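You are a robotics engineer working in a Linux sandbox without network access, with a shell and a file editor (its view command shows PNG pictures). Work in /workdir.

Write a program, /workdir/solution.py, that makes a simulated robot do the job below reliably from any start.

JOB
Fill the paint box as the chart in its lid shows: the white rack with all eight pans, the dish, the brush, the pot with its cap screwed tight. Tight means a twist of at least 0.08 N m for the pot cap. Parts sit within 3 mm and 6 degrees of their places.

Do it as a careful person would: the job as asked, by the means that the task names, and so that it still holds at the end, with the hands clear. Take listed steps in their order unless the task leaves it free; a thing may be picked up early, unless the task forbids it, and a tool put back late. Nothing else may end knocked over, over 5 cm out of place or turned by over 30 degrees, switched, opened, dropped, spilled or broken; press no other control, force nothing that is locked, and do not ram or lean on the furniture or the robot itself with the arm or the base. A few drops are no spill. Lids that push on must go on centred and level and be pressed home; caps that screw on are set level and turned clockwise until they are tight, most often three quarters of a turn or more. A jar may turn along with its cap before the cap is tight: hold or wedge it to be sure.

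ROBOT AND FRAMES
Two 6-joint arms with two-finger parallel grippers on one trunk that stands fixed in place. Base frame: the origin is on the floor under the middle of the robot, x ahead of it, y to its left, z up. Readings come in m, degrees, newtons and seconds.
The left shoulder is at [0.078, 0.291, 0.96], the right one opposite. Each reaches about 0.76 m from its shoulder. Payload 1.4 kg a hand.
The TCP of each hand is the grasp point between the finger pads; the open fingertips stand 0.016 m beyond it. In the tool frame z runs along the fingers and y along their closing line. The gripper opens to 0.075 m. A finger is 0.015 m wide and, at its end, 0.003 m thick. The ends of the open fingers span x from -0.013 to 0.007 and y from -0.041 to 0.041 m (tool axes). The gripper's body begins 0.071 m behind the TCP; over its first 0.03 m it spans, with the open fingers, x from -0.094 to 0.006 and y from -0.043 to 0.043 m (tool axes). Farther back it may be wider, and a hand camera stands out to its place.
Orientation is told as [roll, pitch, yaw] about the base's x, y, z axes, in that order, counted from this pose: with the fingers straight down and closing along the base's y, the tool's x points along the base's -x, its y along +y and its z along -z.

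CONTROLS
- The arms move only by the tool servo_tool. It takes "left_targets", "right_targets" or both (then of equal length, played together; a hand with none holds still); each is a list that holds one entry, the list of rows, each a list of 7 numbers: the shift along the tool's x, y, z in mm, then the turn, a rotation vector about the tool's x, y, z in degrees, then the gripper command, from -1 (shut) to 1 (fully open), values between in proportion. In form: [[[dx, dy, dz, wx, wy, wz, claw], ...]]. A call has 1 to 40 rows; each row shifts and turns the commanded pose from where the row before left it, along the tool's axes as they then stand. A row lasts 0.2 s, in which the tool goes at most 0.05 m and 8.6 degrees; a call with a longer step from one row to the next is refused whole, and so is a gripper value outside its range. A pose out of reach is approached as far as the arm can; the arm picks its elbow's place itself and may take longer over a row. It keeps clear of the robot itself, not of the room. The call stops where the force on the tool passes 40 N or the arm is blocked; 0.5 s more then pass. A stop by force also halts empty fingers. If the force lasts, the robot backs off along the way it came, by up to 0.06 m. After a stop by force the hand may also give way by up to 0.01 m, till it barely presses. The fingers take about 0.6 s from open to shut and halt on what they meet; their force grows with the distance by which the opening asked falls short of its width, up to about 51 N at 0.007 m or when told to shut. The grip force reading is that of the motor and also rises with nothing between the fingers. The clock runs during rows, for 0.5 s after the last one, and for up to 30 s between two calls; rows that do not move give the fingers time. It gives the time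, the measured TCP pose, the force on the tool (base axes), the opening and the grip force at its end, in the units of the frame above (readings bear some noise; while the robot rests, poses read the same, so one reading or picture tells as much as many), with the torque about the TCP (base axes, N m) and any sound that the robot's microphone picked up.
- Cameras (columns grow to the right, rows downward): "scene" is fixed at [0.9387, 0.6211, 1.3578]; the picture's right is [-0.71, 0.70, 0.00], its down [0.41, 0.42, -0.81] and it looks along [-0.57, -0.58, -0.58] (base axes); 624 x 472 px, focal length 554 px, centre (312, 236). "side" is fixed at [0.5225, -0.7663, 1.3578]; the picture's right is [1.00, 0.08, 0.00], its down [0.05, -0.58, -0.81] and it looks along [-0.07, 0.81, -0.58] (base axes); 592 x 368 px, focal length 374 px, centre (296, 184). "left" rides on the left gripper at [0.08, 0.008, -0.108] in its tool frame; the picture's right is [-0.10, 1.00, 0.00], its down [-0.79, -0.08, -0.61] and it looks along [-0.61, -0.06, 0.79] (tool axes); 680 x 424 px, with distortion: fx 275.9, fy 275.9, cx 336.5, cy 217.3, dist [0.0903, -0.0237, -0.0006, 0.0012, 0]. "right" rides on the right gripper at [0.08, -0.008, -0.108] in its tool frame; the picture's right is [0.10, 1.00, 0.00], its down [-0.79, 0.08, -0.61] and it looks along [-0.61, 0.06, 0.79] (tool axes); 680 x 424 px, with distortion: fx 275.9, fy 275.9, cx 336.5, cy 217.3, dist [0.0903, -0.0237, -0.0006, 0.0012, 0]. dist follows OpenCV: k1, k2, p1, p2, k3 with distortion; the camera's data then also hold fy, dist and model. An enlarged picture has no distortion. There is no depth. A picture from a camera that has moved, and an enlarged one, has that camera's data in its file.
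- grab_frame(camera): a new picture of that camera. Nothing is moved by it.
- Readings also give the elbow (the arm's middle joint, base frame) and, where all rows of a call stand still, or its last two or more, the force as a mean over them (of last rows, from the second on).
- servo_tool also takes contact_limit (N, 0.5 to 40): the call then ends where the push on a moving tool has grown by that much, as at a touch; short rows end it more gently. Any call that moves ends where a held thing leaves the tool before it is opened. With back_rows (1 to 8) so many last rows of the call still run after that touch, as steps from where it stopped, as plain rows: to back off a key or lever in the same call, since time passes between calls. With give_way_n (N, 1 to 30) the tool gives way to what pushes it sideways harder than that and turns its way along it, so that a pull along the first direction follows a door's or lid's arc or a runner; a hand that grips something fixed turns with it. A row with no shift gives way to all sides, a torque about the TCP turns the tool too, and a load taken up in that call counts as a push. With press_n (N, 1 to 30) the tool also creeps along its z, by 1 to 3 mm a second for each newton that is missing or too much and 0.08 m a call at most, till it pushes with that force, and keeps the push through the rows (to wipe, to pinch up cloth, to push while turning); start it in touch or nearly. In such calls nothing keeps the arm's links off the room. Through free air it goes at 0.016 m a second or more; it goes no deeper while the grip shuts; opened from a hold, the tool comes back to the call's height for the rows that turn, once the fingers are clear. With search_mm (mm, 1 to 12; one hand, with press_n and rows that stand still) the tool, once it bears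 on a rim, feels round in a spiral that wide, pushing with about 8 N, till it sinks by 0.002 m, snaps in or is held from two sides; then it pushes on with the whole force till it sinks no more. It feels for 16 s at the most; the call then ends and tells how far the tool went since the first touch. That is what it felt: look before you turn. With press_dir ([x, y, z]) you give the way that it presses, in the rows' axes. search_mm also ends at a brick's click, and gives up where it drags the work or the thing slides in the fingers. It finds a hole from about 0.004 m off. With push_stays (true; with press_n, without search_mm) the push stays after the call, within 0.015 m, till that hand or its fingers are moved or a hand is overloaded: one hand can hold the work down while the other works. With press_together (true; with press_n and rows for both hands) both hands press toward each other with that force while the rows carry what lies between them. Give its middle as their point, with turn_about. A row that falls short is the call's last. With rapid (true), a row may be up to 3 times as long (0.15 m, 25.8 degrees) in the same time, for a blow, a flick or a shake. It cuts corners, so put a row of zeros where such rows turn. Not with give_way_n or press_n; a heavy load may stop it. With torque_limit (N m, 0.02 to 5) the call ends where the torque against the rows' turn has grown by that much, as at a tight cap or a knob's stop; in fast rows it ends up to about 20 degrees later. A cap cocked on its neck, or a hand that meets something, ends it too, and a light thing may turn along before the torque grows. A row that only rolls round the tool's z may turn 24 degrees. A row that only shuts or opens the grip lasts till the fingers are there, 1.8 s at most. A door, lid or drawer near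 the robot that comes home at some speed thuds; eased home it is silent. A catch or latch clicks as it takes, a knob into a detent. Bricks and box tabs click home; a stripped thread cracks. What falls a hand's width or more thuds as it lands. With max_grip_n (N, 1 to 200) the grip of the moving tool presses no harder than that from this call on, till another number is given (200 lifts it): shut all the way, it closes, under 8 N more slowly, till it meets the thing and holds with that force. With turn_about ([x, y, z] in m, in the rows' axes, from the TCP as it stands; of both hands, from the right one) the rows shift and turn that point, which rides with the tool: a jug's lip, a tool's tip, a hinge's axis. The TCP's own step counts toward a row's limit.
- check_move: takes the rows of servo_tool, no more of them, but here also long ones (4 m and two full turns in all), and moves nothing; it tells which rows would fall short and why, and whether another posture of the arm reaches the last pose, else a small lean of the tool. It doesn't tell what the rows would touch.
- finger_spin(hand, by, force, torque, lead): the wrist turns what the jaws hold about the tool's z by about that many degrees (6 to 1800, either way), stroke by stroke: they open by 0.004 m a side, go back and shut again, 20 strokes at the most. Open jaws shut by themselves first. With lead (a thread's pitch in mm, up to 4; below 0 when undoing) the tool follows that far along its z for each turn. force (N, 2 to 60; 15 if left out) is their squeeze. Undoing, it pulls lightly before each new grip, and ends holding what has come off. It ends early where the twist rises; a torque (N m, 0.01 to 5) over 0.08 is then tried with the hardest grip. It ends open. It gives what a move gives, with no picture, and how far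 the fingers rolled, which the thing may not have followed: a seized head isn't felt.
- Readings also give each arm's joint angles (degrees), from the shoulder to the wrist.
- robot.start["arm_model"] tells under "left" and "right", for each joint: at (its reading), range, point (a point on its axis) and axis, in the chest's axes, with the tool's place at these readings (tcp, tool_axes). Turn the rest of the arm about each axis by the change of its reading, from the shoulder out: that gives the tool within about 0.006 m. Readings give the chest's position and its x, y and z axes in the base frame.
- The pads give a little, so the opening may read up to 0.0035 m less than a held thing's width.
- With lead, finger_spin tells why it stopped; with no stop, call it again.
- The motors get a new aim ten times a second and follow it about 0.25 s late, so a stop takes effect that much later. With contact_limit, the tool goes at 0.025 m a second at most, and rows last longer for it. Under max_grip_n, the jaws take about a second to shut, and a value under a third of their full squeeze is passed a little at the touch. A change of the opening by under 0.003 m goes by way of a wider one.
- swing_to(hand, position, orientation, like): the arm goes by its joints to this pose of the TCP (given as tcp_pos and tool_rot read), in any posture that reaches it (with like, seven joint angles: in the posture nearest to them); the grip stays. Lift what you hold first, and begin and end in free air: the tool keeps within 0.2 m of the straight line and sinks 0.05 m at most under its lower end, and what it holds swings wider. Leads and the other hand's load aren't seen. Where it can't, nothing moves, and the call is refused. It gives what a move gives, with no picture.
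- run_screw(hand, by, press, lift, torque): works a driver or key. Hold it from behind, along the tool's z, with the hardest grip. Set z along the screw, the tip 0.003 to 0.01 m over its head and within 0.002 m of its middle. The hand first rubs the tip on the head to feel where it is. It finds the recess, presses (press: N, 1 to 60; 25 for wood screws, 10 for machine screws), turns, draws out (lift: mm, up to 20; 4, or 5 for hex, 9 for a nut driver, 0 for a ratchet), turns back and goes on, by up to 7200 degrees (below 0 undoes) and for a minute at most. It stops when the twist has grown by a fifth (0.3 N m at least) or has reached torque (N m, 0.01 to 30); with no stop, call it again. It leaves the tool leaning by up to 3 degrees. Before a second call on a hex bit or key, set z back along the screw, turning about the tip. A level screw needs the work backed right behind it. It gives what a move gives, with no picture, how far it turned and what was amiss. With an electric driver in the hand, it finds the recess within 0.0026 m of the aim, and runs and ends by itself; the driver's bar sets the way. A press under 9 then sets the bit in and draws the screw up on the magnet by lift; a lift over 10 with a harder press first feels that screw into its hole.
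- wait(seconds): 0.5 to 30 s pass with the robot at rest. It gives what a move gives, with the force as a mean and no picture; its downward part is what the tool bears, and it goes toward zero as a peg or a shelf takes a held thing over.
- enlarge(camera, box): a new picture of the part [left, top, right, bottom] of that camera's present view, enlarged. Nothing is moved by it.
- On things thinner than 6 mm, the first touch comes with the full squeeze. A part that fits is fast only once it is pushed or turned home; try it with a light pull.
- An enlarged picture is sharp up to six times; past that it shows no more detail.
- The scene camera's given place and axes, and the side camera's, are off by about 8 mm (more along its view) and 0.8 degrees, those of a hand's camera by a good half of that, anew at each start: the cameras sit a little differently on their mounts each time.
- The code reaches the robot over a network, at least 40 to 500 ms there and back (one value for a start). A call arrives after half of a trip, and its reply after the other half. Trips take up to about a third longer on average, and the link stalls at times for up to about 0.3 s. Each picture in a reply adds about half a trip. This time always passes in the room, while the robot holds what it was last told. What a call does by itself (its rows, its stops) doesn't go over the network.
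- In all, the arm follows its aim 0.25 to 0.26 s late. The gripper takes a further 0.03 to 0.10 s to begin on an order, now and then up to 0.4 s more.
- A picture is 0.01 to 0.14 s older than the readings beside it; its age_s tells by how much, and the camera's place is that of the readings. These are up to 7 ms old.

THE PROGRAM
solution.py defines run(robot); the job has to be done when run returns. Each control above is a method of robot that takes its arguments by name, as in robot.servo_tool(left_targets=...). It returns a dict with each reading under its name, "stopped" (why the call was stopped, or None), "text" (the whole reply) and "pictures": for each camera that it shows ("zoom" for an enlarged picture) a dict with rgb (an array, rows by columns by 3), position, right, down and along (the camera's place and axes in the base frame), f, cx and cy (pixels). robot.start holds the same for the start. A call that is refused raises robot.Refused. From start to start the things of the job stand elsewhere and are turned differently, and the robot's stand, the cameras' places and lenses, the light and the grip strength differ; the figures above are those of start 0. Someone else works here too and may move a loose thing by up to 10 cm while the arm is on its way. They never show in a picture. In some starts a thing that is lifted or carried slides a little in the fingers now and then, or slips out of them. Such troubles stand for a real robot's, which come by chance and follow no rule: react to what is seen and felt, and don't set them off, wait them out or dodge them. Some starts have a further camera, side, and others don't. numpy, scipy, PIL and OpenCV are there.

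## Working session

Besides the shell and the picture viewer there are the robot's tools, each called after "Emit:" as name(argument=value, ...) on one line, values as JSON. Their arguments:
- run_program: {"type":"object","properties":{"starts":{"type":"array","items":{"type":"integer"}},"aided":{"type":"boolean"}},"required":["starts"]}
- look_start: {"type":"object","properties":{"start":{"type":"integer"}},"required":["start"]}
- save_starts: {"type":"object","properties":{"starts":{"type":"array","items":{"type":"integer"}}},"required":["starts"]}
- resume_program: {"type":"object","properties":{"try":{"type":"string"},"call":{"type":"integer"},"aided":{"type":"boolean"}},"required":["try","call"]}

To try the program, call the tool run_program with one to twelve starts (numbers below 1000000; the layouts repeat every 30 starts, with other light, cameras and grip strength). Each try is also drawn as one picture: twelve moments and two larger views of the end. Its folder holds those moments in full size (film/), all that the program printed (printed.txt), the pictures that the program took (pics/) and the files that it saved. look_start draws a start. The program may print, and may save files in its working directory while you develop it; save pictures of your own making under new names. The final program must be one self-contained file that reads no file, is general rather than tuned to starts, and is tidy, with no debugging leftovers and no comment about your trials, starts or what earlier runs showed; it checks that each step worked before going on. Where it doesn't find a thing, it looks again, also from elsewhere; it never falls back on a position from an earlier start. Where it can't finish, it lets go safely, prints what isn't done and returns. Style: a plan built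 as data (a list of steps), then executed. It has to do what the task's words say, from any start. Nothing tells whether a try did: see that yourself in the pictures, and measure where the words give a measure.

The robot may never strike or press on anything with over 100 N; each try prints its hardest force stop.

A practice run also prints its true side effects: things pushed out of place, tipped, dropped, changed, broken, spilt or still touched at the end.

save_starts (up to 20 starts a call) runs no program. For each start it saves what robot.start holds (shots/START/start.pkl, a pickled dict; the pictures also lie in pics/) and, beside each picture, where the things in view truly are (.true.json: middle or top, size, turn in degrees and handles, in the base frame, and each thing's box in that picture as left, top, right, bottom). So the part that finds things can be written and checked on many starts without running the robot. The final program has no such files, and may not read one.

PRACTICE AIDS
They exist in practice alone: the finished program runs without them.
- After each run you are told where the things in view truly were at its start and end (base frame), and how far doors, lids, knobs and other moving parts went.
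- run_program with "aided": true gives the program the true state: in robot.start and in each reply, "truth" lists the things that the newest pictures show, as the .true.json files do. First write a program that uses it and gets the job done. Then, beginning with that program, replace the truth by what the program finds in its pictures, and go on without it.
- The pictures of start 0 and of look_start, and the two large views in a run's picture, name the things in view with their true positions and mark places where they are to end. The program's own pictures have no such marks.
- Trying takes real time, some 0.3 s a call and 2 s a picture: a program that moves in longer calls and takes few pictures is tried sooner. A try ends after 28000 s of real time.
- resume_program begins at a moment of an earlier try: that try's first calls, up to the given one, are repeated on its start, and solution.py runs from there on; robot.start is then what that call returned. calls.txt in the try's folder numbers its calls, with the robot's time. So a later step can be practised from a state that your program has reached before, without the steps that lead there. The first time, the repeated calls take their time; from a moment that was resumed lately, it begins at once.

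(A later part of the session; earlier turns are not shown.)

```bash
cd /workdir && sed -n 1150,1600p dev/sol.py
```

```text
    def correct(self, twist):
        if self.name == "cap":
            axis = self.local[:3, 2]
            twist = np.r_[twist[:3], twist[3:] - axis * (axis @ twist[3:])]
        super().correct(twist)

    def score(self, fit):
        """How well a fit speaks for this part; the box is known from less of it."""
        return fit.quality * fit.colours * min(1, fit.shown + (0.4 if self.name == "box" else 0.2))

    def lying(self, R):
        """The pose with given axes in which it touches the ground, with its middle over the origin."""
        corners = np.array(list(itertools.product(*zip(self.shape.low * [1, 1, 0], self.shape.high))))
        return pose(R, (*-R[:2] @ self.shape.middle, -(corners @ R[2]).min()))

    def rest(self):
        """Takes the part to lie on the table below where it is, on the face that is turned down most."""
        self.reset(on_table(*apply(self.pose, self.shape.middle)[:2], 0) @ self.lying(levelled(self.pose[:3, :3])), spread(2, 0.3, 0.2, 3))

    def corners(self, margin=0.0):
        low, high = self.shape.low - margin, self.shape.high + margin
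        return apply(self.pose, np.array(list(itertools.product(*zip(low, high)))))

    def items(self, T=None):
        """Its shapes, where it is or in another pose."""
        return [(shape, self.pose if T is None else T) for shape in [self.shape] + [LID] * (self.name == "box")]

    def outline(self, T):
        """Points with margins that take up its room on the table in a pose."""
        points = np.vstack([apply(T, self.skin)] + [apply(T, shape.points[::3]) for shape, _ in self.items()[1:]])
        points[:, 2] = np.maximum(points[:, 2], TABLE + 0.012)
        return np.pad(points, ((0, 0), (0, 1)), constant_values=0.01)


class TableMap:
    """Where the table is, and where something lies on it that is no known part.

    One view that shows something on a cell makes it suspect; it takes two to make it taken.
    """

    UNSEEN, SUSPECT, TAKEN = 0.15, 0.42, 0.5

    def __init__(self):
        self.covered = np.full(TABLE_CELLS.shape[:2], self.UNSEEN)
        self.known, self.near_known = np.zeros((2, *self.covered.shape), np.uint8)
        self.resting_places = np.zeros((0, 2), np.int32)

    def note(self, view, items):
        """Takes in a view. The table is sure to be there only between things that have been seen lying on it."""
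        free = cv2.erode(view.beside(items), np.ones((11, 11)))
        strange = view.from_above(~wooden(cv2.GaussianBlur(view.rgb, (0, 0), 0.8)) * free) > 0.6
        strange = cv2.blur(strange.astype(np.float32), (9, 9)) > 0.06
        self.covered += 0.35 * (strange - self.covered) * (view.from_above(free) > 0.9)

    def bears(self, part):
        """Takes in that a part lies on the table, which explains whatever has been seen there."""
        footprint = np.c_[self.cells(part.corners())][:, ::-1].astype(np.int32)
        self.resting_places = cv2.convexHull(np.vstack([self.resting_places, footprint]))[:, 0]
        self.known = cv2.fillConvexPoly(self.known, self.resting_places, 1)
        self.near_known = cv2.dilate(self.known, np.ones((41, 41)))
        around = cv2.convexHull(np.c_[self.cells(part.corners(0.016))][:, ::-1].astype(np.int32))
        self.covered[cv2.fillConvexPoly(np.zeros_like(self.known), around, 1) > 0] = self.UNSEEN

    @staticmethod
    def cells(points):
        cells = ((points[:, :2] - TABLE_CELLS[0, 0, :2]) / CELL).round().astype(int)
        return tuple(np.clip(cells, 0, np.array(TABLE_CELLS.shape[:2]) - 1).T)

    def grazed_by(self, points):
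        """Whether low points pass over clutter, or over ground that is not well known."""
        cells = self.cells(points[points[:, 2] < TABLE + 0.052])
        return (self.covered[cells] > self.SUSPECT).any() or not self.near_known[cells].all()

    def is_bare(self, points, sure):
        """Whether there is free table under the low ones of some points; surely, or as good as surely."""
        cells = self.cells(points[points[:, 2] < TABLE + 0.03])
        return (self.known if sure else self.near_known)[cells].all() and not (self.covered[cells] > self.TAKEN).any()


class World:
    """The arms, the cameras and the parts, and the ways to look at them."""

    def __init__(self, robot):
        self.robot, self.kalman, self.table = robot, Filter(), TableMap()
        self.arms = {hand: Arm(robot, self.kalman, hand) for hand in SIDE}
        self.cameras = {name: self.arms[name].camera if name in SIDE else Frame(self.kalman, camera_pose(picture), spread(7, 7, 0.7, 0.7))
                        for name, picture in robot.start["pictures"].items()}
        self.exposures = {name: [] for name in self.cameras}
        self.parts = {name: Part(self.kalman, name) for name in SHAPES}
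        self.swatches, self.ignored = np.zeros((len(WELLS), len(PAINTS))), []

    def riders(self, part):
        return [other for other in self.parts.values() if other.rides_on(part)]

    def other(self, arm):
        return next(other for other in self.arms.values() if other is not arm)

    def held_by(self, arm):
        return next((part for part in self.parts.values() if part.parent is arm.tool), None)

    def items(self, *without):
        return [item for part in self.parts.values() if part.known and part not in without for item in part.items()]

    def obstacles(self, *without):
        """The shapes to keep clear of; a lost part is taken to be where it was last."""
        return [item for part in self.parts.values() if part.ever_found and part not in (*without, *self.ignored) for item in part.items()]

    @contextlib.contextmanager
    def ignoring(self, parts):
        self.ignored = [each for part in parts for each in (part, *self.riders(part))]
        try:
            yield
        finally:
            self.ignored = []

    def hands(self):
        return [item for arm in self.arms.values() for item in hand_items(arm.tool.pose, arm.width)]

    def view(self, name, points=None):
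        """A new picture, enlarged on the points if there are any."""
        full = self.robot.start["pictures"][name]
        size, box = np.array(full["rgb"].shape[1::-1]), None
        if points is not None:
            local = apply(inverse(self.cameras[name].pose), points)
            pixels = full["f"] * local[:, :2] / np.maximum(local[:, 2:], 0.01) + [full["cx"], full["cy"]]
            low, high = np.clip(pixels.min(0) - 12, 0, size), np.clip(pixels.max(0) + 12, 0, size)
            half = size / 2 * max(((high - low) / size).max(), 0.3 if name in SIDE else 0.17)
            if half[0] < 0.4 * size[0]:
                middle = np.clip((low + high) / 2, half, size - half)
                box = [int(round(v)) for v in (*(middle - half), *(middle + half))]
        reply = self.robot.enlarge(camera=name, box=box) if box else self.robot.grab_frame(camera=name)
        picture = reply["pictures"]["zoom" if box else name]
        if name in SIDE:
            self.arms[name].read(camera_pose(picture) @ inverse(self.arms[name].mount))
        return View(picture, name, self.cameras[name], self.exposures[name])

    def relation(self, view, frame):
        """How a frame's pose before the camera depends on the filter's errors, and its doubt."""
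        view.T = view.camera.pose
        H = frame.slope(frame.pose[:3, 3]) - view.camera.slope(frame.pose[:3, 3])
        return H, H @ self.kalman.cov @ H.T + spread(0.2, 0.2, 0.15, 0.15)

    def accept(self, fit, H):
        if fit.quality > GOOD_FIT:
            self.kalman.update(H, fit.information, fit.pull, fit.floor)
        return fit.quality > GOOD_FIT

    def calibrate(self, arm):
        """Finds how the camera sits on the hand from the open fingers."""
        corners = np.array(list(itertools.product((-0.03, 0.015), (-0.052, 0.052), (-0.012, 0.028))))
        view = self.view(arm.hand, apply(arm.tool.pose, corners))
        H, doubt = self.relation(view, arm.tool)
        return self.accept(measure(view, OPEN_FINGERS, arm.tool.pose, doubt, [(PALM, arm.tool.pose)]), H)

    def figure(self, part, T):
        """The shape that a part in a pose is fitted by, and the other things in the picture. Its pans help to fit the rack."""
        riders = self.riders(part)
        pans = [rider for rider in riders if part.name == "rack" and rider.seat is not None]
        carried = [(rider.shape, T @ inverse(part.pose) @ rider.pose) for rider in riders if rider.found and rider not in pans]
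        return (rack_shape(tuple((pan.name, pan.seat[1, 3]) for pan in pans)) if pans else part.shape,
                self.items(part, *riders) + part.items(T)[1:] + carried + self.hands())

    def observe(self, view, part, slack=None):
        """Measures a part where it is expected, or within the slack if it fits clearly better there, the more so if tilted."""
        H, doubt = self.relation(view, part)
        shape, others = self.figure(part, part.pose)
        fit = measure(view, shape, part.pose, doubt, others)
        if slack is not None and fit.shown > 0.2 and fit.quality < 0.85:
            doubt = doubt + H[:, part.slot] @ slack @ H[:, part.slot].T
            wide = measure(view, shape, part.pose, doubt, others)
            if wide.shown > 0.2 and deviations(jump := offset(wide.pose, part.pose), doubt) < 5 and (
                    wide.quality > max(fit.quality + 0.06 + 0.5 * np.hypot(*jump[3:5]), part.look.sure - 0.1)):
                part.loosen(slack)
                fit = wide
        if fit.pose is not None and part.held and part.small:
            ray = np.r_[fit.pose[:3, 3] - view.eye, 0, 0, 0]
            fit = fit._replace(floor=fit.floor + 0.1 ** 2 * np.outer(ray, ray))
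        self.accept(fit, H)
        return fit

    def trial(self, view, part, T, slack):
        """Fits a part where it might be. Gives the score, the fit and the pose tried."""
        view.T, H = view.camera.pose, view.camera.slope(T[:3, 3])
        deviation = np.sqrt(np.diag(H @ self.kalman.cov @ H.T))
        shape, others = self.figure(part, T)
        fit = measure(view, shape, T, slack + spread(0, 0.5 + deviation[2] / MM, 0.3 + deviation[3:5].max() / DEG, 0), others)
        return part.score(fit), fit, T

    def detect(self, view, part, least=0.0, wary=False):
        """Looks for a part, with what is in it, anywhere on the table in a view; a doubtful find is enlarged.

        Other things can resemble a part, so a wary look asks more of a find that is away from its last place.
        """
        def nearby(T):
            return part.ever_found and np.linalg.norm(T[:3, 3] - part.pose[:3, 3]) < 0.15

        view.T, riders = view.camera.pose, self.riders(part)
        slack = spread(0.1 * part.shape.radius / MM + 4, 0, 0, 6)
        places = spot(view, {each.look.colour for each in [part, *riders]}, part.look.patch, part.look.yaws * DEG,
                      self.items(part, *riders) + self.hands())
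        places = [T @ variant for T in places for variant in (spins(2) if riders else part.look.variants)
                  if view.looks_down_on(T[:3, 3]) and (not part.found or nearby(T))]
        if not places:
            return
        score, fit, T = max((self.trial(view, part, T, slack) for T in places), key=lambda entry: entry[0])
        least = max(least, part.look.certain if wary and not nearby(T) else part.look.sure)
        if part.shape.radius < 0.13 and part.handling and not part.found and 0.6 * part.look.sure < score <= least:
            view = self.view(view.name, apply(T, 1.5 * part.skin))
            score, fit, T = self.trial(view, part, T, slack)
        if score > least and (part.name == "box" or self.has_room(part, fit.pose)):
            part.reset(T, UNKNOWN)
            part.found, part.ever_found, part.seat = self.accept(fit, self.relation(view, part)[0]), True, None

    def rummage(self, view, part):
        """Guesses how a part lies near where it was last, on whichever face and on whatever."""
        view.T, last = view.camera.pose, apply(part.pose, part.shape.middle)
        shape, others = self.figure(part, part.pose)
        points, guesses = [last], []
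        for colour in {part.look.colour, "white" if part.name in PAINTS else part.look.colour}:
            alike = [item for item in others if item[0] is LID or colour == "white" and item[0] is not SHAPES["box"]]
            for T in spot(view, [colour], part.look.patch, part.look.yaws * DEG, alike + self.hands()):
                point = T[:3, 3] + part.look.patch[2] * MM * UP
                if np.linalg.norm(point - last) < 0.13 and np.linalg.norm(np.array(points) - point, axis=1).min() > 0.007:
                    points.append(point)
        ways = [way for point in points for way in ways_of_lying(view, shape, point, part.look.faces, others)]
        for _, T in sorted(ways, key=lambda way: -way[0])[:14]:
            score, fit, _ = self.trial(view, part, T, TUMBLED)
            if score > 0.6 * part.look.sure:
                ray = np.r_[fit.pose[:3, 3] - view.eye, 0, 0, 0]
                guesses.append(Guess(score + 0.1 * (fit.pose[2, 2] > 0.8), fit.pose, TUMBLED / 4 + 0.04 ** 2 * np.outer(ray, ray)))
        return sorted(guesses, key=lambda guess: -guess.score)[:6]

    def bear_out(self, view, part, guesses):
        """Takes the best guess from other views that fits this one as well, enlarged."""
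        view = self.view(view.name, np.vstack([apply(guess.pose, 1.5 * part.skin) for guess in guesses]))
        trials = [(guess, *self.trial(view, part, guess.pose, guess.doubt)[:2]) for guess in guesses]
        trials = [(guess.score + score, guess, fit) for guess, score, fit in trials if score > part.look.sure and self.has_room(part, fit.pose)]
        if trials:
            _, guess, fit = max(trials, key=lambda entry: entry[0])
            part.reset(guess.pose, guess.doubt)
            part.found, part.seat = self.accept(fit, self.relation(view, part)[0]), None

    def tell_side(self, view, part):
        """Tells from a view, enlarged, whether a hollow part is upright or on its head; false if the view does not show it."""
        view, slack = self.view(view.name, part.corners(0.012)), MOVED + spread(0, 2, 1, 0)
        turned = part.pose @ shift(*part.shape.middle) @ pose(Ry(np.pi)) @ shift(*-part.shape.middle)
        for T, plain in zip(sorted((part.pose, turned), key=lambda T: -T[2, 2] * part.look.plain), (True, False)):
            fit = self.trial(view, part, T, slack)[1]
            if fit.quality > part.look.sure and fit.shown > 0.8 and looks_plain(view, part.shape, fit.pose) == plain:
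                part.reset(T, slack)
                return self.accept(fit, self.relation(view, part)[0])
        return False

    def has_room(self, part, T):
        """Whether a part in a pose keeps out of the table and the other parts, give or take a few millimetres."""
        points = np.pad(apply(T, part.skin), ((0, 0), (0, 1)), constant_values=MM)
        sunk = [np.percentile(shape.distance(apply(inverse(place), points[:, :3])), 3) for shape, place in self.items(part, *self.riders(part))]
        return min(sunk, default=0) > -2 * MM and points[:, 2].min() > TABLE - 10 * MM

    def track(self, view, part):
        """Follows up a part that lies on the table. A long one can seem to fit where it no longer is."""
        part.loosen(spread(0.5, 0, 0, 0.5))
        view.T = view.camera.pose
        if not view.looks_down_on(part.pose[:3, 3]):
            return
        fit = self.observe(view, part, MOVED)
        if fit.quality > part.look.sure and part.handling:
            self.table.bears(part)
        if fit.quality < GOOD_FIT and fit.shown > (0.7 if part.small else 0.45):
            part.found = False
        elif not part.small and part.handling and fit.shown > 0.3 and fit.quality < 0.55:
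            self.detect(view, part, part.score(fit) + 0.08)

    def note_chart(self, view):
        """Adds how much each swatch in the lid looks like each paint, against the paper under it."""
        view.T, box = view.camera.pose, self.parts["box"]
        pixels = view.project(apply(box.pose, np.array([SWATCHES, CHART_PAPER])))
        shown = view.trace([(LID, box.pose), *self.hands()], pixels.reshape(-1, 2))[1].reshape(2, -1) == 0
        swatch, paper = view.sample(pixels, 1)
        paints = (np.array([COLOURS[paint] for paint in PAINTS]) - 1.7 * SHEEN) / COLOURS["white"]
        distance = np.linalg.norm((swatch / np.maximum(paper, 1))[:, None] - 1.1 * paints, axis=2)
        self.swatches += np.exp(-0.5 * (distance / 0.18) ** 2) * (shown & view.inside(pixels)).all(0)[:, None]

    def chart(self):
        """The paints in the order of the wells, or None while the chart has not been seen well."""
        wells, paints = linear_sum_assignment(self.swatches, maximize=True)
        return [PAINTS[k] for k in paints] if self.swatches[wells, paints].min() > 0.3 else None


# ---------------------------------------------------------------- choosing grasps and ways

# A way to stand at a part: what it costs, the turn of the part that is used, the way in and out, the points
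# of the arm, and how far the hand can turn clockwise from there.
Stance = namedtuple("Stance", "cost turn away body sweep", defaults=(0,))
# A way to move a part with one grasp, to its seat or else to a spot, the room that it needs, and for a spot in
# the air the move of the other hand, which takes it from there.
Move = namedtuple("Move", "cost part arm grasp grip hold pick place spot needs taking", defaults=(None,))
HOVER = 0.035
# A part that lies this far from the shoulder, and whose grasps cost this much, is first raked nearer by this much.
FAR, AWKWARD, RAKING = 0.62, 10, 0.06
HUBS = [(0.34, 0.25, 0.95, 0, 10), (0.42, 0.12, 0.9, -25, 25)]


def stance(world, arm, T, width, obstacles):
    """How the arm stands with the tool at a pose, with a free way out from there; None if it cannot."""
    q = arm.posture(T)
    if room(q) < 0.8:
        return None
    body = arm.body(q, width)
    clear = clearance(body, obstacles)
    if clear < 0.35:
        return None
    lean, outward = np.arccos(np.clip(-T[2, 2], -1, 1)), T[:3, 3] - shoulder(arm.hand)
    cost = ((lean / (30 * DEG)) ** 2 + 0.6 / clear ** 2 + 12 / room(q) + 0.3 * (q[5] / (90 * DEG)) ** 2
            + 2 * np.hypot(*outward[:2]) + 1.5 * world.table.grazed_by(body))
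    for extra, away in enumerate((UP, -T[:3, 2])):
        above = [arm.posture(shift(*away * HOVER * share) @ T) for share in (0.3, 1)]
        if min(map(room, above)) > min(room(q) - 0.3, 1.5) and all(
                clearance(arm.body(a, width), obstacles) > min(0.8 * clear, 0.8) for a in above):
            return Stance(cost + extra, None, away, body)
    return None


def with_sweeps(ring):
    """From the stances all round a cap, those from which the hand can go on clockwise."""
    for k, first in enumerate(ring):
        run = list(itertools.takewhile(lambda each: each and each.cost < first.cost + 1.5, [ring[k - n] for n in range(9)])) if first else []
        if len(run) > 2:
            yield first._replace(cost=np.mean([first.cost, np.mean([each.cost for each in run])]) + 10 / len(run),
                                 sweep=(len(run) - 1) * 2 * np.pi / len(ring))


def stances(world, part, T, turns, gap, keys=None, screwed=False):
    """The best stance at a part in a pose for each arm and grasp, with a share of the grip's gap open."""
    riders, found = world.riders(part), {}
    obstacles = world.obstacles(part, *riders) + part.items(T)[1:] + [(rider.shape, T @ inverse(part.pose) @ rider.pose) for rider in riders]
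    if keys is None:
        keys = [(arm, index) for arm in world.arms.values() for index, (grip, _) in enumerate(part.grasps) if grip.headings]
    for arm, index in keys:
        grip, hold = part.grasps[index][0], inverse(part.local) if part.held else part.grasps[index][1]
        width = (grip.width + 1 + 2 * gap * grip.gap) * MM
        options = [(stance(world, arm, T @ turn @ hold, width, obstacles), turn) for turn in turns]
        options = [option and option._replace(cost=option.cost + grip.cost / 2, turn=turn) for option, turn in options]
        options = list(with_sweeps(options) if screwed else filter(None, options))
        if options:
            found[arm, index] = min(options, key=lambda option: option.cost)
    return found


def best_move(part, picks, places, spot=None):
    """The cheapest move with a grasp that suits both ends, or None."""
    costs = {key: picks[key].cost + (1.5 if spot is None else 1) * places[key].cost for key in picks if key in places}
    if not costs:
        return None
    key = min(costs, key=costs.get)
    needs = np.vstack([picks[key].body, places[key].body] + ([] if spot is None else [part.outline(spot)]))
    return Move(costs[key], part, *key, *part.grasps[key[1]], picks[key], places[key], spot, needs)


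def cheapest(options, count):
    return dict(sorted(options.items(), key=lambda item: item[1].cost)[:count])


def free_spots(world, part, near, keep_clear=None):
    """Poses on the bare table where a part may be put down, at handy distance and near a point first."""
    places = [np.array(place) for place in itertools.product(np.arange(0.3, 0.62, 0.015), np.arange(-0.42, 0.43, 0.03))]
    obstacles, chance = world.obstacles(part, *world.riders(part)), np.random.default_rng(0)

    def free(T):
        outline = part.outline(T)
        return (world.table.is_bare(outline, True) and clearance(outline, obstacles) > 1
                and (keep_clear is None or clearance(keep_clear, part.items(T), False) > 2))

    for place in sorted(places, key=lambda p: np.hypot(2 * (p[0] - 0.42), p[1] - near[1])):
        yield from itertools.islice(filter(free, (on_table(*place, yaw * DEG) for yaw in chance.permutation(range(-90, 90, 15)))), 2)


def box_slides(world, box):
    """Poses that the box can be dragged to, the nearest first. Its lid hides what is behind it, so it only comes forward."""
    obstacles, back = world.obstacles(box, *world.riders(box)), np.array([[0.105, -0.125, 0], [0.105, 0.125, 0]])
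    least = min(1, 0.8 * clearance(box.outline(box.pose), obstacles))
    twists = [np.array([x, y, 0, 0, 0, yaw]) * UNITS for x, y, yaw in itertools.product(range(-60, 0, 15), range(-75, 76, 15), range(-20, 21, 10))]
    for twist in sorted(twists, key=slide_length):
        outlines = [box.outline(nudge(box.pose, twist * share)) for share in (1, 0.67, 0.33)]
        if (apply(inverse(box.pose) @ nudge(box.pose, twist), back)[:, 0].max() < 0.095 and world.table.is_bare(outlines[0], False)
                and all(clearance(outline, obstacles) > least for outline in outlines)):
            yield nudge(box.pose, twist)


def slide_length(twist):
    return np.linalg.norm(twist * [1, 1, 0, 0, 0, 0.14])


def move_to_spot(world, part, picks, spots, sequel, patience=15):
    """The move to one of the first few spots that is cheapest together with its sequel, or None.

    The sequel, if there is one, gives the move that is to follow at a spot, or None where that cannot be made.
    """
    picks, moves = cheapest(picks, 5), []
    for T in itertools.islice(spots, 250):
        move = best_move(part, picks, stances(world, part, T, part.handling.turns, 0.6, picks), T)
        if move and sequel is None:
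            moves.append(move)
        elif move and (after := sequel(T)):
            moves.append(move._replace(cost=move.cost + after.cost, needs=np.vstack([move.needs, after.needs])))
        if len(moves) > patience:
            break
    return min(moves, key=lambda move: move.cost, default=None)


def picks_of(world, part, grudges):
    return grudges.added("pick", part, stances(world, part, part.pose, part.handling.turns, 1))


def rakes_of(world, part, grudges):
    """For a far part: the stances that draw it nearer, each with the room for its whole way, and where it gets to."""
    arm = world.arms["left" if part.pose[1, 3] > 0 else "right"]
    inward = (shoulder(arm.hand) - part.pose[:3, 3]) * [1, 1, 0]
    spot, found = shift(*RAKING * inward / np.linalg.norm(inward)) @ part.pose, {}
    if np.linalg.norm(inward) > FAR and clearance(part.outline(spot), world.obstacles(part)) > 0.3:
        keys = [(arm, index) for index, (grip, _) in enumerate(part.grasps) if grip is RAKE]
        for key, first in stances(world, part, part.pose, part.handling.turns, 0, keys).items():
            if first.away is UP and (last := stances(world, part, spot, [first.turn], 0, [key]).get(key)):
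                found[key] = first._replace(body=np.vstack([first.body, last.body, part.outline(spot)]))
    return grudges.added("pick", part, found), spot


def places_of(world, part, step, grudges, keys=None):
    goal = world.parts[step.home].pose @ step.seat
    return grudges.added("place", part, stances(world, part, goal, part.handling.turns, step.screwed * 0.7, keys, step.screwed))


def move_towards_seat(world, part, step, grudges):
    """The best first move: straight to the seat, or to a spot where the part can be taken better; or None."""
    picks, places = picks_of(world, part, grudges), places_of(world, part, step, grudges)
    if places and all(pick.cost > AWKWARD for pick in picks.values()):
        drawn, spot = rakes_of(world, part, grudges)
        if drawn and (not picks or world.table.is_bare(part.outline(spot), False)):
            return best_move(part, drawn, drawn, spot)
    if not picks or not places:
        return None
    moves, places = [best_move(part, picks, places)], cheapest(places, 5)
    least = min(option.cost for option in picks.values()) + 1.5 * min(option.cost for option in places.values())
    if moves[0] is None or moves[0].cost > least + 5:
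        near = (part.pose[:3, 3] + 2 * (world.parts[step.home].pose @ step.seat)[:3, 3]) / 3
        moves.append(move_to_spot(world, part, picks, free_spots(world, part, near),
                                  lambda T: best_move(part, stances(world, part, T, part.handling.turns, 1, places), places)))
    return min(filter(None, moves), key=lambda move: move.cost, default=None)


def pinches(world, part, T, grudges, suits=lambda hold: True):
```

```bash
cd /workdir && sed -n 1600,2010p dev/sol.py
```

```text
def pinches(world, part, T, grudges, suits=lambda hold: True):
    """The stances that pinch a part in a pose from whatever side."""
    keys = [(arm, index) for arm in world.arms.values() for index, (grip, hold) in enumerate(part.grasps)
            if grip is not RAKE and not grip.headings and suits(hold)]
    return grudges.added("pick", part, stances(world, part, T, part.handling.turns, 1, keys))


def move_upright(world, part, grudges):
    """For a part on its side, or a pan on its head: a move that tips it onto a better face, or lays it handier for that; or None."""
    now = face_for(part.pose[2, :3])
    if now[2, 2] > 0.5 or now[2, 2] < -0.5 and part.name not in PAINTS:
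        return None
    tipped = Rx(110 * DEG) if now[2, 2] < -0.5 else Ry(30 * DEG) if abs(now[2, 0]) > 0.5 else Rx(30 * DEG)
    places = [T @ spin for T in itertools.islice(free_spots(world, part, part.pose[:3, 3]), 120) for spin in spins(2)]

    def picks(T, axes):
        return pinches(world, part, T, grudges, lambda hold: any(points_down(pose(axes) @ turn @ hold) for turn in part.handling.turns))

    def move_to(axes, sequel=None):
        return move_to_spot(world, part, picks(part.pose, axes), [T @ part.lying(axes) for T in places], sequel, 5)

    def tipping(T):
        options = picks(T, tipped)
        return best_move(part, options, options)

    return move_to(tipped) or move_to(now, tipping)


def handovers(world, part, arm, hold):
    """The ways to hold a part up in front of the box for the other hand: the cost, its pose, and that hand's grasp and turn."""
    other, turns = world.other(arm), part.handling.turns
    takes = [(index, turn, turn @ take) for index, (grip, take) in enumerate(part.grasps) if grip.headings and grip.cost == 0
             and take[2, 2] < -0.8 for turn in turns[::len(turns) // 12 + 1]]
    for heading, lean, roll in itertools.product((-50, -70, -90), (50, 70, 90), range(-90, 91, 45)):
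        T = station_pose(arm, world.parts["box"].pose[0, 3] - 0.08, 0, 0.96, heading, lean) @ pose(Rz(roll * DEG))
        for index, turn, take in takes if (own := room(arm.posture(T))) > 8 else []:
            if (left := room(other.posture(T @ inverse(hold) @ take))) > 15:
                yield 20 / own + 20 / left - 4 * take[2, 2] ** 2, T @ inverse(hold), index, turn


def move_over(world, part, grudges):
    """For a part that has fallen over: a move that hands it to the other hand, which takes it by its top; or None."""
    picks, obstacles = pinches(world, part, part.pose, grudges) if part.pose[2, 2] < 0.5 else {}, world.obstacles(part)
    for (arm, pinch), pick in cheapest(picks, 6).items():
        other, (grip, hold) = world.other(arm), part.grasps[pinch]
        for cost, spot, index, turn in sorted(handovers(world, part, arm, hold), key=lambda way: way[0]):
            wide, take = part.grasps[index][0]._replace(gap=11), part.grasps[index][1]
            body = np.vstack([other.body(other.posture(spot @ turn @ take), (wide.width + gap) * MM) for gap in (0, 2 * wide.gap)])
            if (clearance(body, obstacles + whole_hand(spot @ hold, (grip.width + grip.gap) * MM)) > 2.5
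                    and clearance(arm.body(arm.posture(spot @ hold), FULL_WIDTH), obstacles) > 2):
                meeting = Stance(cost, turn, -(spot @ turn @ take)[:3, 2], body)
                taking = Move(cost, part, other, index, wide, take, meeting, None, None, body)
                return Move(pick.cost + cost, part, arm, pinch, grip, hold, pick, None, spot, pick.body, taking)
    return None


def points_down(T):
    """Whether a tool's lean leaves its camera and its body above the fingertips."""
    return T[2, 2] < -0.7 and -0.7 < T[2, 0] < 0.55


def loose_parts(world, part, step):
    """The other parts that may be moved out of a step's way."""
    return [other for other in world.parts.values() if other.found and other.parent is None
            and other.handling and other.name not in ("box", "rack", part.name, step.home)]


def move_blocker(world, part, step, grudges):
    """A move that takes another loose part out of the way, or None."""
    loose = loose_parts(world, part, step)
    with world.ignoring(loose):
        wanted = move_towards_seat(world, part, step, grudges)
    for other in sorted(loose, key=lambda other: clearance(wanted.needs, other.items(), False)) if wanted else []:
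        if clearance(wanted.needs, other.items(), False) < 1.2:
            spots = free_spots(world, other, other.pose[:3, 3], wanted.needs)
            if move := move_to_spot(world, other, picks_of(world, other, grudges), spots, None, 5):
                return move
    return None


def move_box_off(world, part, grudges, others=()):
    """A drag of the box that frees a part which lies too close to it or under its lid, or None."""
    box = world.parts["box"]
    with world.ignoring([box, *others]):
        wanted = cheapest(picks_of(world, part, grudges) or rakes_of(world, part, grudges)[0], 12)

    def sequel(T):
        picks = {key: pick._replace(cost=pick.cost + 1 / clear + 15 * slide_length(offset(T, box.pose)))
                 for key, pick in wanted.items() if (clear := clearance(pick.body, box.items(T), False)) > 0.8}
        return best_move(part, picks, picks)

    return move_to_spot(world, box, picks_of(world, box, grudges), filter(sequel, box_slides(world, box)), sequel, 40)


def move_home_nearer(world, part, step, grudges):
    """A move of what the part goes into, to where the hand can get at the seat; or None."""
    home = world.parts[step.home]
    home, resting = home.home or home, (home.home or home).local
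    spots = box_slides(world, home) if home.name == "box" else free_spots(world, home, home.pose[:3, 3])

    def sequel(T):
        home.local = T
        places = places_of(world, part, step, grudges)
        home.local = resting
        return best_move(part, places, places)

    return move_to_spot(world, home, picks_of(world, home, grudges), spots, sequel, 5)


def choose_move(world, part, step, grudges):
    """The next move for a step; if the part cannot be moved yet, one that makes room for it."""
    move = (move_towards_seat(world, part, step, grudges) or move_upright(world, part, grudges) or move_over(world, part, grudges)
            or move_blocker(world, part, step, grudges))
    if not move and not picks_of(world, part, grudges):
        move = move_box_off(world, part, grudges) or move_box_off(world, part, grudges, loose_parts(world, part, step))
    elif not move:
        move = move_home_nearer(world, part, step, grudges)
    if not move:
        raise Trouble(f"no way to bring the {part.name} to its place")
    return move


class Grudges:
    """The grasps that have failed, so that others are tried next."""

    def __init__(self):
        self.failures = []

    @contextlib.contextmanager
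    def blaming(self, kind, move):
        try:
            yield
        except Trouble:
            self.failures.append((kind, move))
            raise

    def added(self, kind, part, options):
        def grudge(arm, index):
            return sum(2 * np.exp(-np.linalg.norm(offset(part.grasps[index][1], move.hold)[3:]) / (15 * DEG))
                       for what, move in self.failures if (what, move.part, move.arm) == (kind, part, arm))

        return {key: option._replace(cost=option.cost + grudge(*key)) for key, option in options.items()}


def station_pose(arm, x, y, z, heading, lean):
    """A pose of the left hand, or its mirror image for the right one."""
    side = SIDE[arm.hand]
    return pose(tool_axes(side * heading * DEG, lean * DEG), (x, side * y, z))


def route(world, arm, goal):
    """Postures that lead to a goal clear of everything, as low and as short as may be."""
    start, width, load = arm.q, max(arm.width, arm.opening), world.held_by(arm)
    other = world.other(arm)
    obstacles = world.obstacles(*([load, *world.riders(load)] if load else [])) + whole_hand(other.tool.pose, other.width)
    ends = [arm.pose_at(q)[:3, 3] for q in (start, goal)]

    def points_at(q):
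        if load is None:
            return arm.body(q, width)
        margins = 2 * MM + 0.04 * np.linalg.norm(load.skin, axis=1)
        return np.vstack([arm.body(q, width), np.c_[apply(arm.pose_at(q) @ load.local, load.skin), margins]])

    tight = [(clearance(points, obstacles) - 0.25, world.table.grazed_by(points)) for points in map(points_at, (start, goal))]

    def allowed(q, care):
        points, gone = points_at(q), [np.linalg.norm(arm.pose_at(q)[:3, 3] - end) for end in ends]
        if care > 0.5 and world.table.grazed_by(points) and not any(grazed and d < 0.08 for (_, grazed), d in zip(tight, gone)):
            return False
        points[:, 3] += care * min(0.02, 0.25 * min(gone))
        return clearance(points, obstacles) > min(0.5 + care / 2, *(clear + d / 0.06 for (clear, _), d in zip(tight, gone)))

    def free(a, b, care):
        shares = np.linspace(0, 1, int(np.abs(b - a).max() / (1.5 * DEG)) + 3)[1:]
        return all(allowed(a + (b - a) * t, care) for t in np.random.default_rng(0).permutation(shares))

    def detours(q):
        T = arm.pose_at(q)
        inward = (shoulder(arm.hand) - T[:3, 3]) * [1, 1, 0]
        inward /= np.linalg.norm(inward)
        for up, back in itertools.product((0.015, 0.035, 0.07, 0.13), (0, 0.05, 0.13)):
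            vias = (arm.posture(nudge(T, np.r_[up * UP + back * inward, lean * np.cross(UP, inward)])) for lean in (0, 12 * DEG))
            yield from itertools.islice((via for via in vias if room(via) > 1.5), 1)

    nodes = [start, goal, *detours(start), *detours(goal), *(arm.posture(station_pose(arm, *hub)) for hub in HUBS)]
    places = np.array([arm.pose_at(q)[:3, 3] for q in nodes])
    lengths = np.linalg.norm((places[:, None] - places) * [1, 1, 2.5], axis=2) + 0.03
    for care in (1, 0.6, 0.2):
        queue, done = [(0, 0, [0])], {k for k in range(2, len(nodes)) if not allowed(nodes[k], care)}
        while queue:
            _, length, path = heapq.heappop(queue)
            last = path[-1]
            if last not in done and (last == 0 or free(nodes[path[-2]], nodes[last], care)):
                if last == 1:
                    return [nodes[k] for k in path[1:]]
                done.add(last)
                for k in set(range(len(nodes))) - done:
                    heapq.heappush(queue, (length + lengths[last, k] + lengths[k, 1], length + lengths[last, k], path + [k]))
    raise Trouble(f"no free way for the {arm.hand} arm")


# ---------------------------------------------------------------- the job

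# A step: a part, what it goes into, its pose there, how high the rim stands over that, the push that seats
# it, and whether it is screwed on.
Step = namedtuple("Step", "part home seat rim push screwed", defaults=(False,))
# Where the left hand looks from: x, y, z, heading and lean. The right hand's places mirror these.
LOOKOUTS = [(0.36, 0.18, 1.0, 0, 0), (0.36, 0.18, 1.0, 0, 28), (0.40, 0.36, 1.0, -15, 20), (0.30, 0.33, 0.98, 0, 0),
            (0.56, 0.42, 1.0, -35, 35), (0.52, 0.26, 1.02, 0, 25)]
PARKED = (0.24, 0.42, 0.97, 25, 5)
PITCH, THREAD_DEPTH = 3 * MM, 7.2 * MM
# The cap is turned with this squeeze at first, so far at a time, and holds firm when the twist rises by this much.
TURNING_SQUEEZE, NOTCH, TIGHT = 15, 10 * DEG, 0.14
# Open fingers go round the cap this much higher, to keep off the pot's corners.
LIFT = 5 * MM
ATTEMPTS = 6


def make_plan(chart):
    """The pans go in from the rack's knob outwards, which leaves the fingers most room."""
    def pocket(name, height):
        return shift(*np.array([*POCKETS[name][:2], height]) * MM)

    wells = sorted(zip(chart, WELLS), key=lambda well: abs(well[1]))
    return [*(Step(paint, "rack", shift(0, y * MM, WELL_FLOOR), 5.6 * MM, 4) for paint, y in wells),
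            Step("rack", "box", pocket("rack", 8.2), 5 * MM, 6),
            Step("dish", "box", pocket("dish", 7.8), 4 * MM, 5),
            Step("brush", "box", pocket("brush", 15.5), 10 * MM, 8),
            Step("pot", "box", pocket("pot", 7.8), 8 * MM, 5),
            Step("cap", "pot", shift(z=27 * MM), 0, 3, screwed=True)]


def stays(T, expected):
    change = offset(T, expected)
    return np.linalg.norm(change[:3]) < 0.012 and abs(change[5]) < 12 * DEG


class Job:
    def __init__(self, robot):
        self.world, self.grudges, self.failures = World(robot), Grudges(), Counter()
        self.parts, self.arms = self.world.parts, self.world.arms
        self.plan, self.searches, self.box_dragged = [], Counter(), np.zeros(6)

    # ---- going and looking

    def travel(self, arm, T):
        goal = arm.posture(T)
        if room(goal) < 0:
            raise Trouble(f"the {arm.hand} arm cannot reach there")
        arm.follow(route(self.world, arm, goal))

    def station(self, arm, station):
        T = station_pose(arm, *station)
        if arm.posture(T) is None or np.abs(arm.posture(T) - arm.q).max() > 5 * DEG:
            self.travel(arm, T)

    def make_way_for(self, arm):
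        self.station(self.world.other(arm), PARKED)

    def rise(self, arm, away=None):
        """Backs off from the work the given or the freest way, nearer to the shoulder if the arm is too short for it."""
        T, obstacles = arm.tool.pose, self.world.obstacles(self.world.held_by(arm))
        inward = (shoulder(arm.hand) - T[:3, 3]) * [1, 1, 0]
        goals = [shift(*way * HOVER + share * inward) @ T for way in ([UP, -T[:3, 2]] if away is None else [away])
                 for share in (0, 0.01, 0.02, 0.04, 0.08)]
        goals = [goal for goal in goals if room(arm.posture(goal)) > 0.3] or goals[-1:]
        if away is None and len(goals) > 1:
            goals.sort(key=lambda goal: -min(0.5, clearance(arm.body(arm.posture(goal), arm.width), obstacles)))
        arm.glide(goals[0], 1.5 * DEG)

    def review(self, view, parts=None, wary=True):
        """Follows up the loose parts in a wide view, and looks for those that are lost."""
        parts = parts or self.parts.values()
        for part in parts:
            if part.found and part.parent is None:
                self.world.track(view, part)
        for part in parts:
            if not part.found and (self.parts["box"].found or part.name == "box"):
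                self.world.detect(view, part, wary=wary)
        for step in self.plan:
            if self.parts[step.part] in parts and not self.parts[step.part].found and self.parts[step.home].known:
                self.look_on_seat(view, step)
        if self.parts["box"].found:
            self.world.note_chart(view)
            self.world.table.note(view, self.world.items() + self.world.hands())

    def survey(self, enough, least=0):
        """Looks from one lookout after another until enough is known; on a second round, weaker finds count too."""
        for count, (wary, lookout, arm) in enumerate(itertools.product((True, False), LOOKOUTS, self.arms.values())):
            if count >= least and enough():
                return
            with contextlib.suppress(Trouble):
                self.station(arm, lookout)
                self.review(self.world.view(arm.hand), wary=wary)
        for name in self.world.cameras:
            if name not in SIDE and not enough():
                self.review(self.world.view(name), wary=False)

    def look_on_seat(self, view, step):
        """Looks for a lost part on its seat, where it may have stayed or fallen; a find has to hold when enlarged."""
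        part, home, seat = self.parts[step.part], self.parts[step.home], shift(z=-0.5 * THREAD_DEPTH * step.screwed) @ step.seat

        def fits(view):
            return self.world.trial(view, part, home.pose @ seat, spread(1.5, 2, 2, 2))[0] > part.look.sure

        if fits(view) and fits(near := self.world.view(view.name, apply(home.pose @ seat, 2 * part.skin))):
            part.reset(seat, UNSEATED, home)
            part.found, part.seat = self.world.observe(near, part).quality > GOOD_FIT, None if step.screwed else seat
            if not step.screwed:
                self.check_seats(near, [part])

    def close_views(self, part):
        """Views of the place where a part was last, from one side after another."""
        point = part.pose[:3, 3]
        for side in (0, 40 * DEG, -40 * DEG):
            options = []
            for arm, lean in itertools.product(self.arms.values(), (0, 12, 24, 36)):
                x, y, _ = point - shoulder(arm.hand)
                T = pose(tool_axes(np.arctan2(y, x) + side, lean * DEG), point) @ shift(z=-0.09 - 0.6 * part.shape.radius)
                if option := stance(self.world, arm, T, FULL_WIDTH, self.world.obstacles()):
                    options.append((option.cost, arm, T))
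            if options:
                _, arm, T = min(options, key=lambda option: option[0])
                with contextlib.suppress(Trouble):
                    self.make_way_for(arm)
                    arm.opening = FULL_WIDTH
                    self.travel(arm, T)
                    yield self.world.view(arm.hand)

    def look_about(self, part):
        """Looks closely for a lost part near its last place; however it lies, two views have to agree."""
        guesses = []
        for view in self.close_views(part):
            self.review(view)
            if guesses and not part.found:
                self.world.bear_out(view, part, guesses)
            if part.found:
                return
            guesses += self.world.rummage(view, part)

    def find(self, *parts):
        """Searches for those of some parts that are lost, or lie in something that is, and sees which way up they are."""
        for part in parts:
            if part.home is not None and part.found:
                self.find(part.home)
            while not part.found and self.searches[part] < 2:
                self.searches[part] += 1
                if part.ever_found:
                    self.look_about(part)
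                self.survey(lambda: part.found)
            if not part.found:
                raise Trouble(f"the {part.name} is not to be seen")
            if part.upset and part.look.plain and part.parent is None and abs(part.pose[2, 2]) > 0.7:
                any(self.world.tell_side(view, part) for view in self.close_views(part))
            self.searches[part], part.upset = 0, False

    def get_bearings(self):
        for arm in self.arms.values():
            self.station(arm, LOOKOUTS[0])
            self.world.calibrate(arm)
        self.survey(lambda: self.world.chart() and all(part.found for part in self.parts.values() if part.handling), 6)

    def sight(self, move, home, seat):
        """Measures the held part and what it goes into in one picture."""
        part = move.part
        view = self.world.view(move.arm.hand, np.vstack([part.corners(0.01), apply(home.pose @ seat @ inverse(part.pose), part.corners(0.022))]))
        if self.at_neck(part):
            home = home.home or home
        fits = [self.world.observe(view, home, MOVED), self.world.observe(view, part, SLID)]
        if min(fit.quality for fit in fits) < GOOD_FIT:
            raise Trouble(f"the {part.name} or the {home.name} is not where it should be")

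    def at_neck(self, part):
        """Whether a cap is so close over its pot that the thread may have caught, and the pot may hang on it."""
        return any((np.abs(part.against(self.parts[step.home], step.seat)[0][:3]) < np.array([5, 5, 18]) * MM).all()
                   for step in self.plan if step.screwed and step.part == part.name)

    def holding(self, move, T):
        """The tool's pose that brings the held part to a pose, however it sits in the fingers, if the hand has room there."""
        part, arm = move.part, move.arm
        q = arm.posture(T @ inverse(part.local))
        if q is not None:
            body = arm.body(q, arm.width)
            if clearance(body[body[:, 3] > 3 * MM], self.world.obstacles(part, *self.world.riders(part))) < -0.5:
                raise Trouble(f"the {part.name} sits askew in the fingers")
        return T @ inverse(part.local)

    # ---- taking and letting go

    def approach(self, move):
        """Brings the open hand over a part, and tells whether the part still lies there."""
        part, arm, expected = move.part, move.arm, move.part.pose
        self.make_way_for(arm)
        arm.opening = (move.grip.width + 2 * move.grip.gap) * MM
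        self.travel(arm, shift(*move.pick.away * HOVER) @ part.pose @ move.pick.turn @ move.hold)
        self.review(self.world.view(arm.hand))
        return part.known and stays(part.pose, expected)

    def close_in(self, move, lift=0.0):
        """Brings the open fingers round a part. If clutter hides it from there, the last sight of it has to do."""
        for height in (0.4 * HOVER, lift):
            move.arm.glide(shift(*move.pick.away * height) @ move.part.pose @ move.pick.turn @ move.hold)
        self.seen_between_fingers(move)

    def seen_between_fingers(self, move):
        part = move.part
        view = self.world.view(move.arm.hand, part.corners(0.012 if part.home is None else 0.03))
        if part.home is not None:
            self.world.observe(view, part.home)
        return self.world.observe(view, part, MOVED if part.home is None else UNSEATED).quality > GOOD_FIT
```

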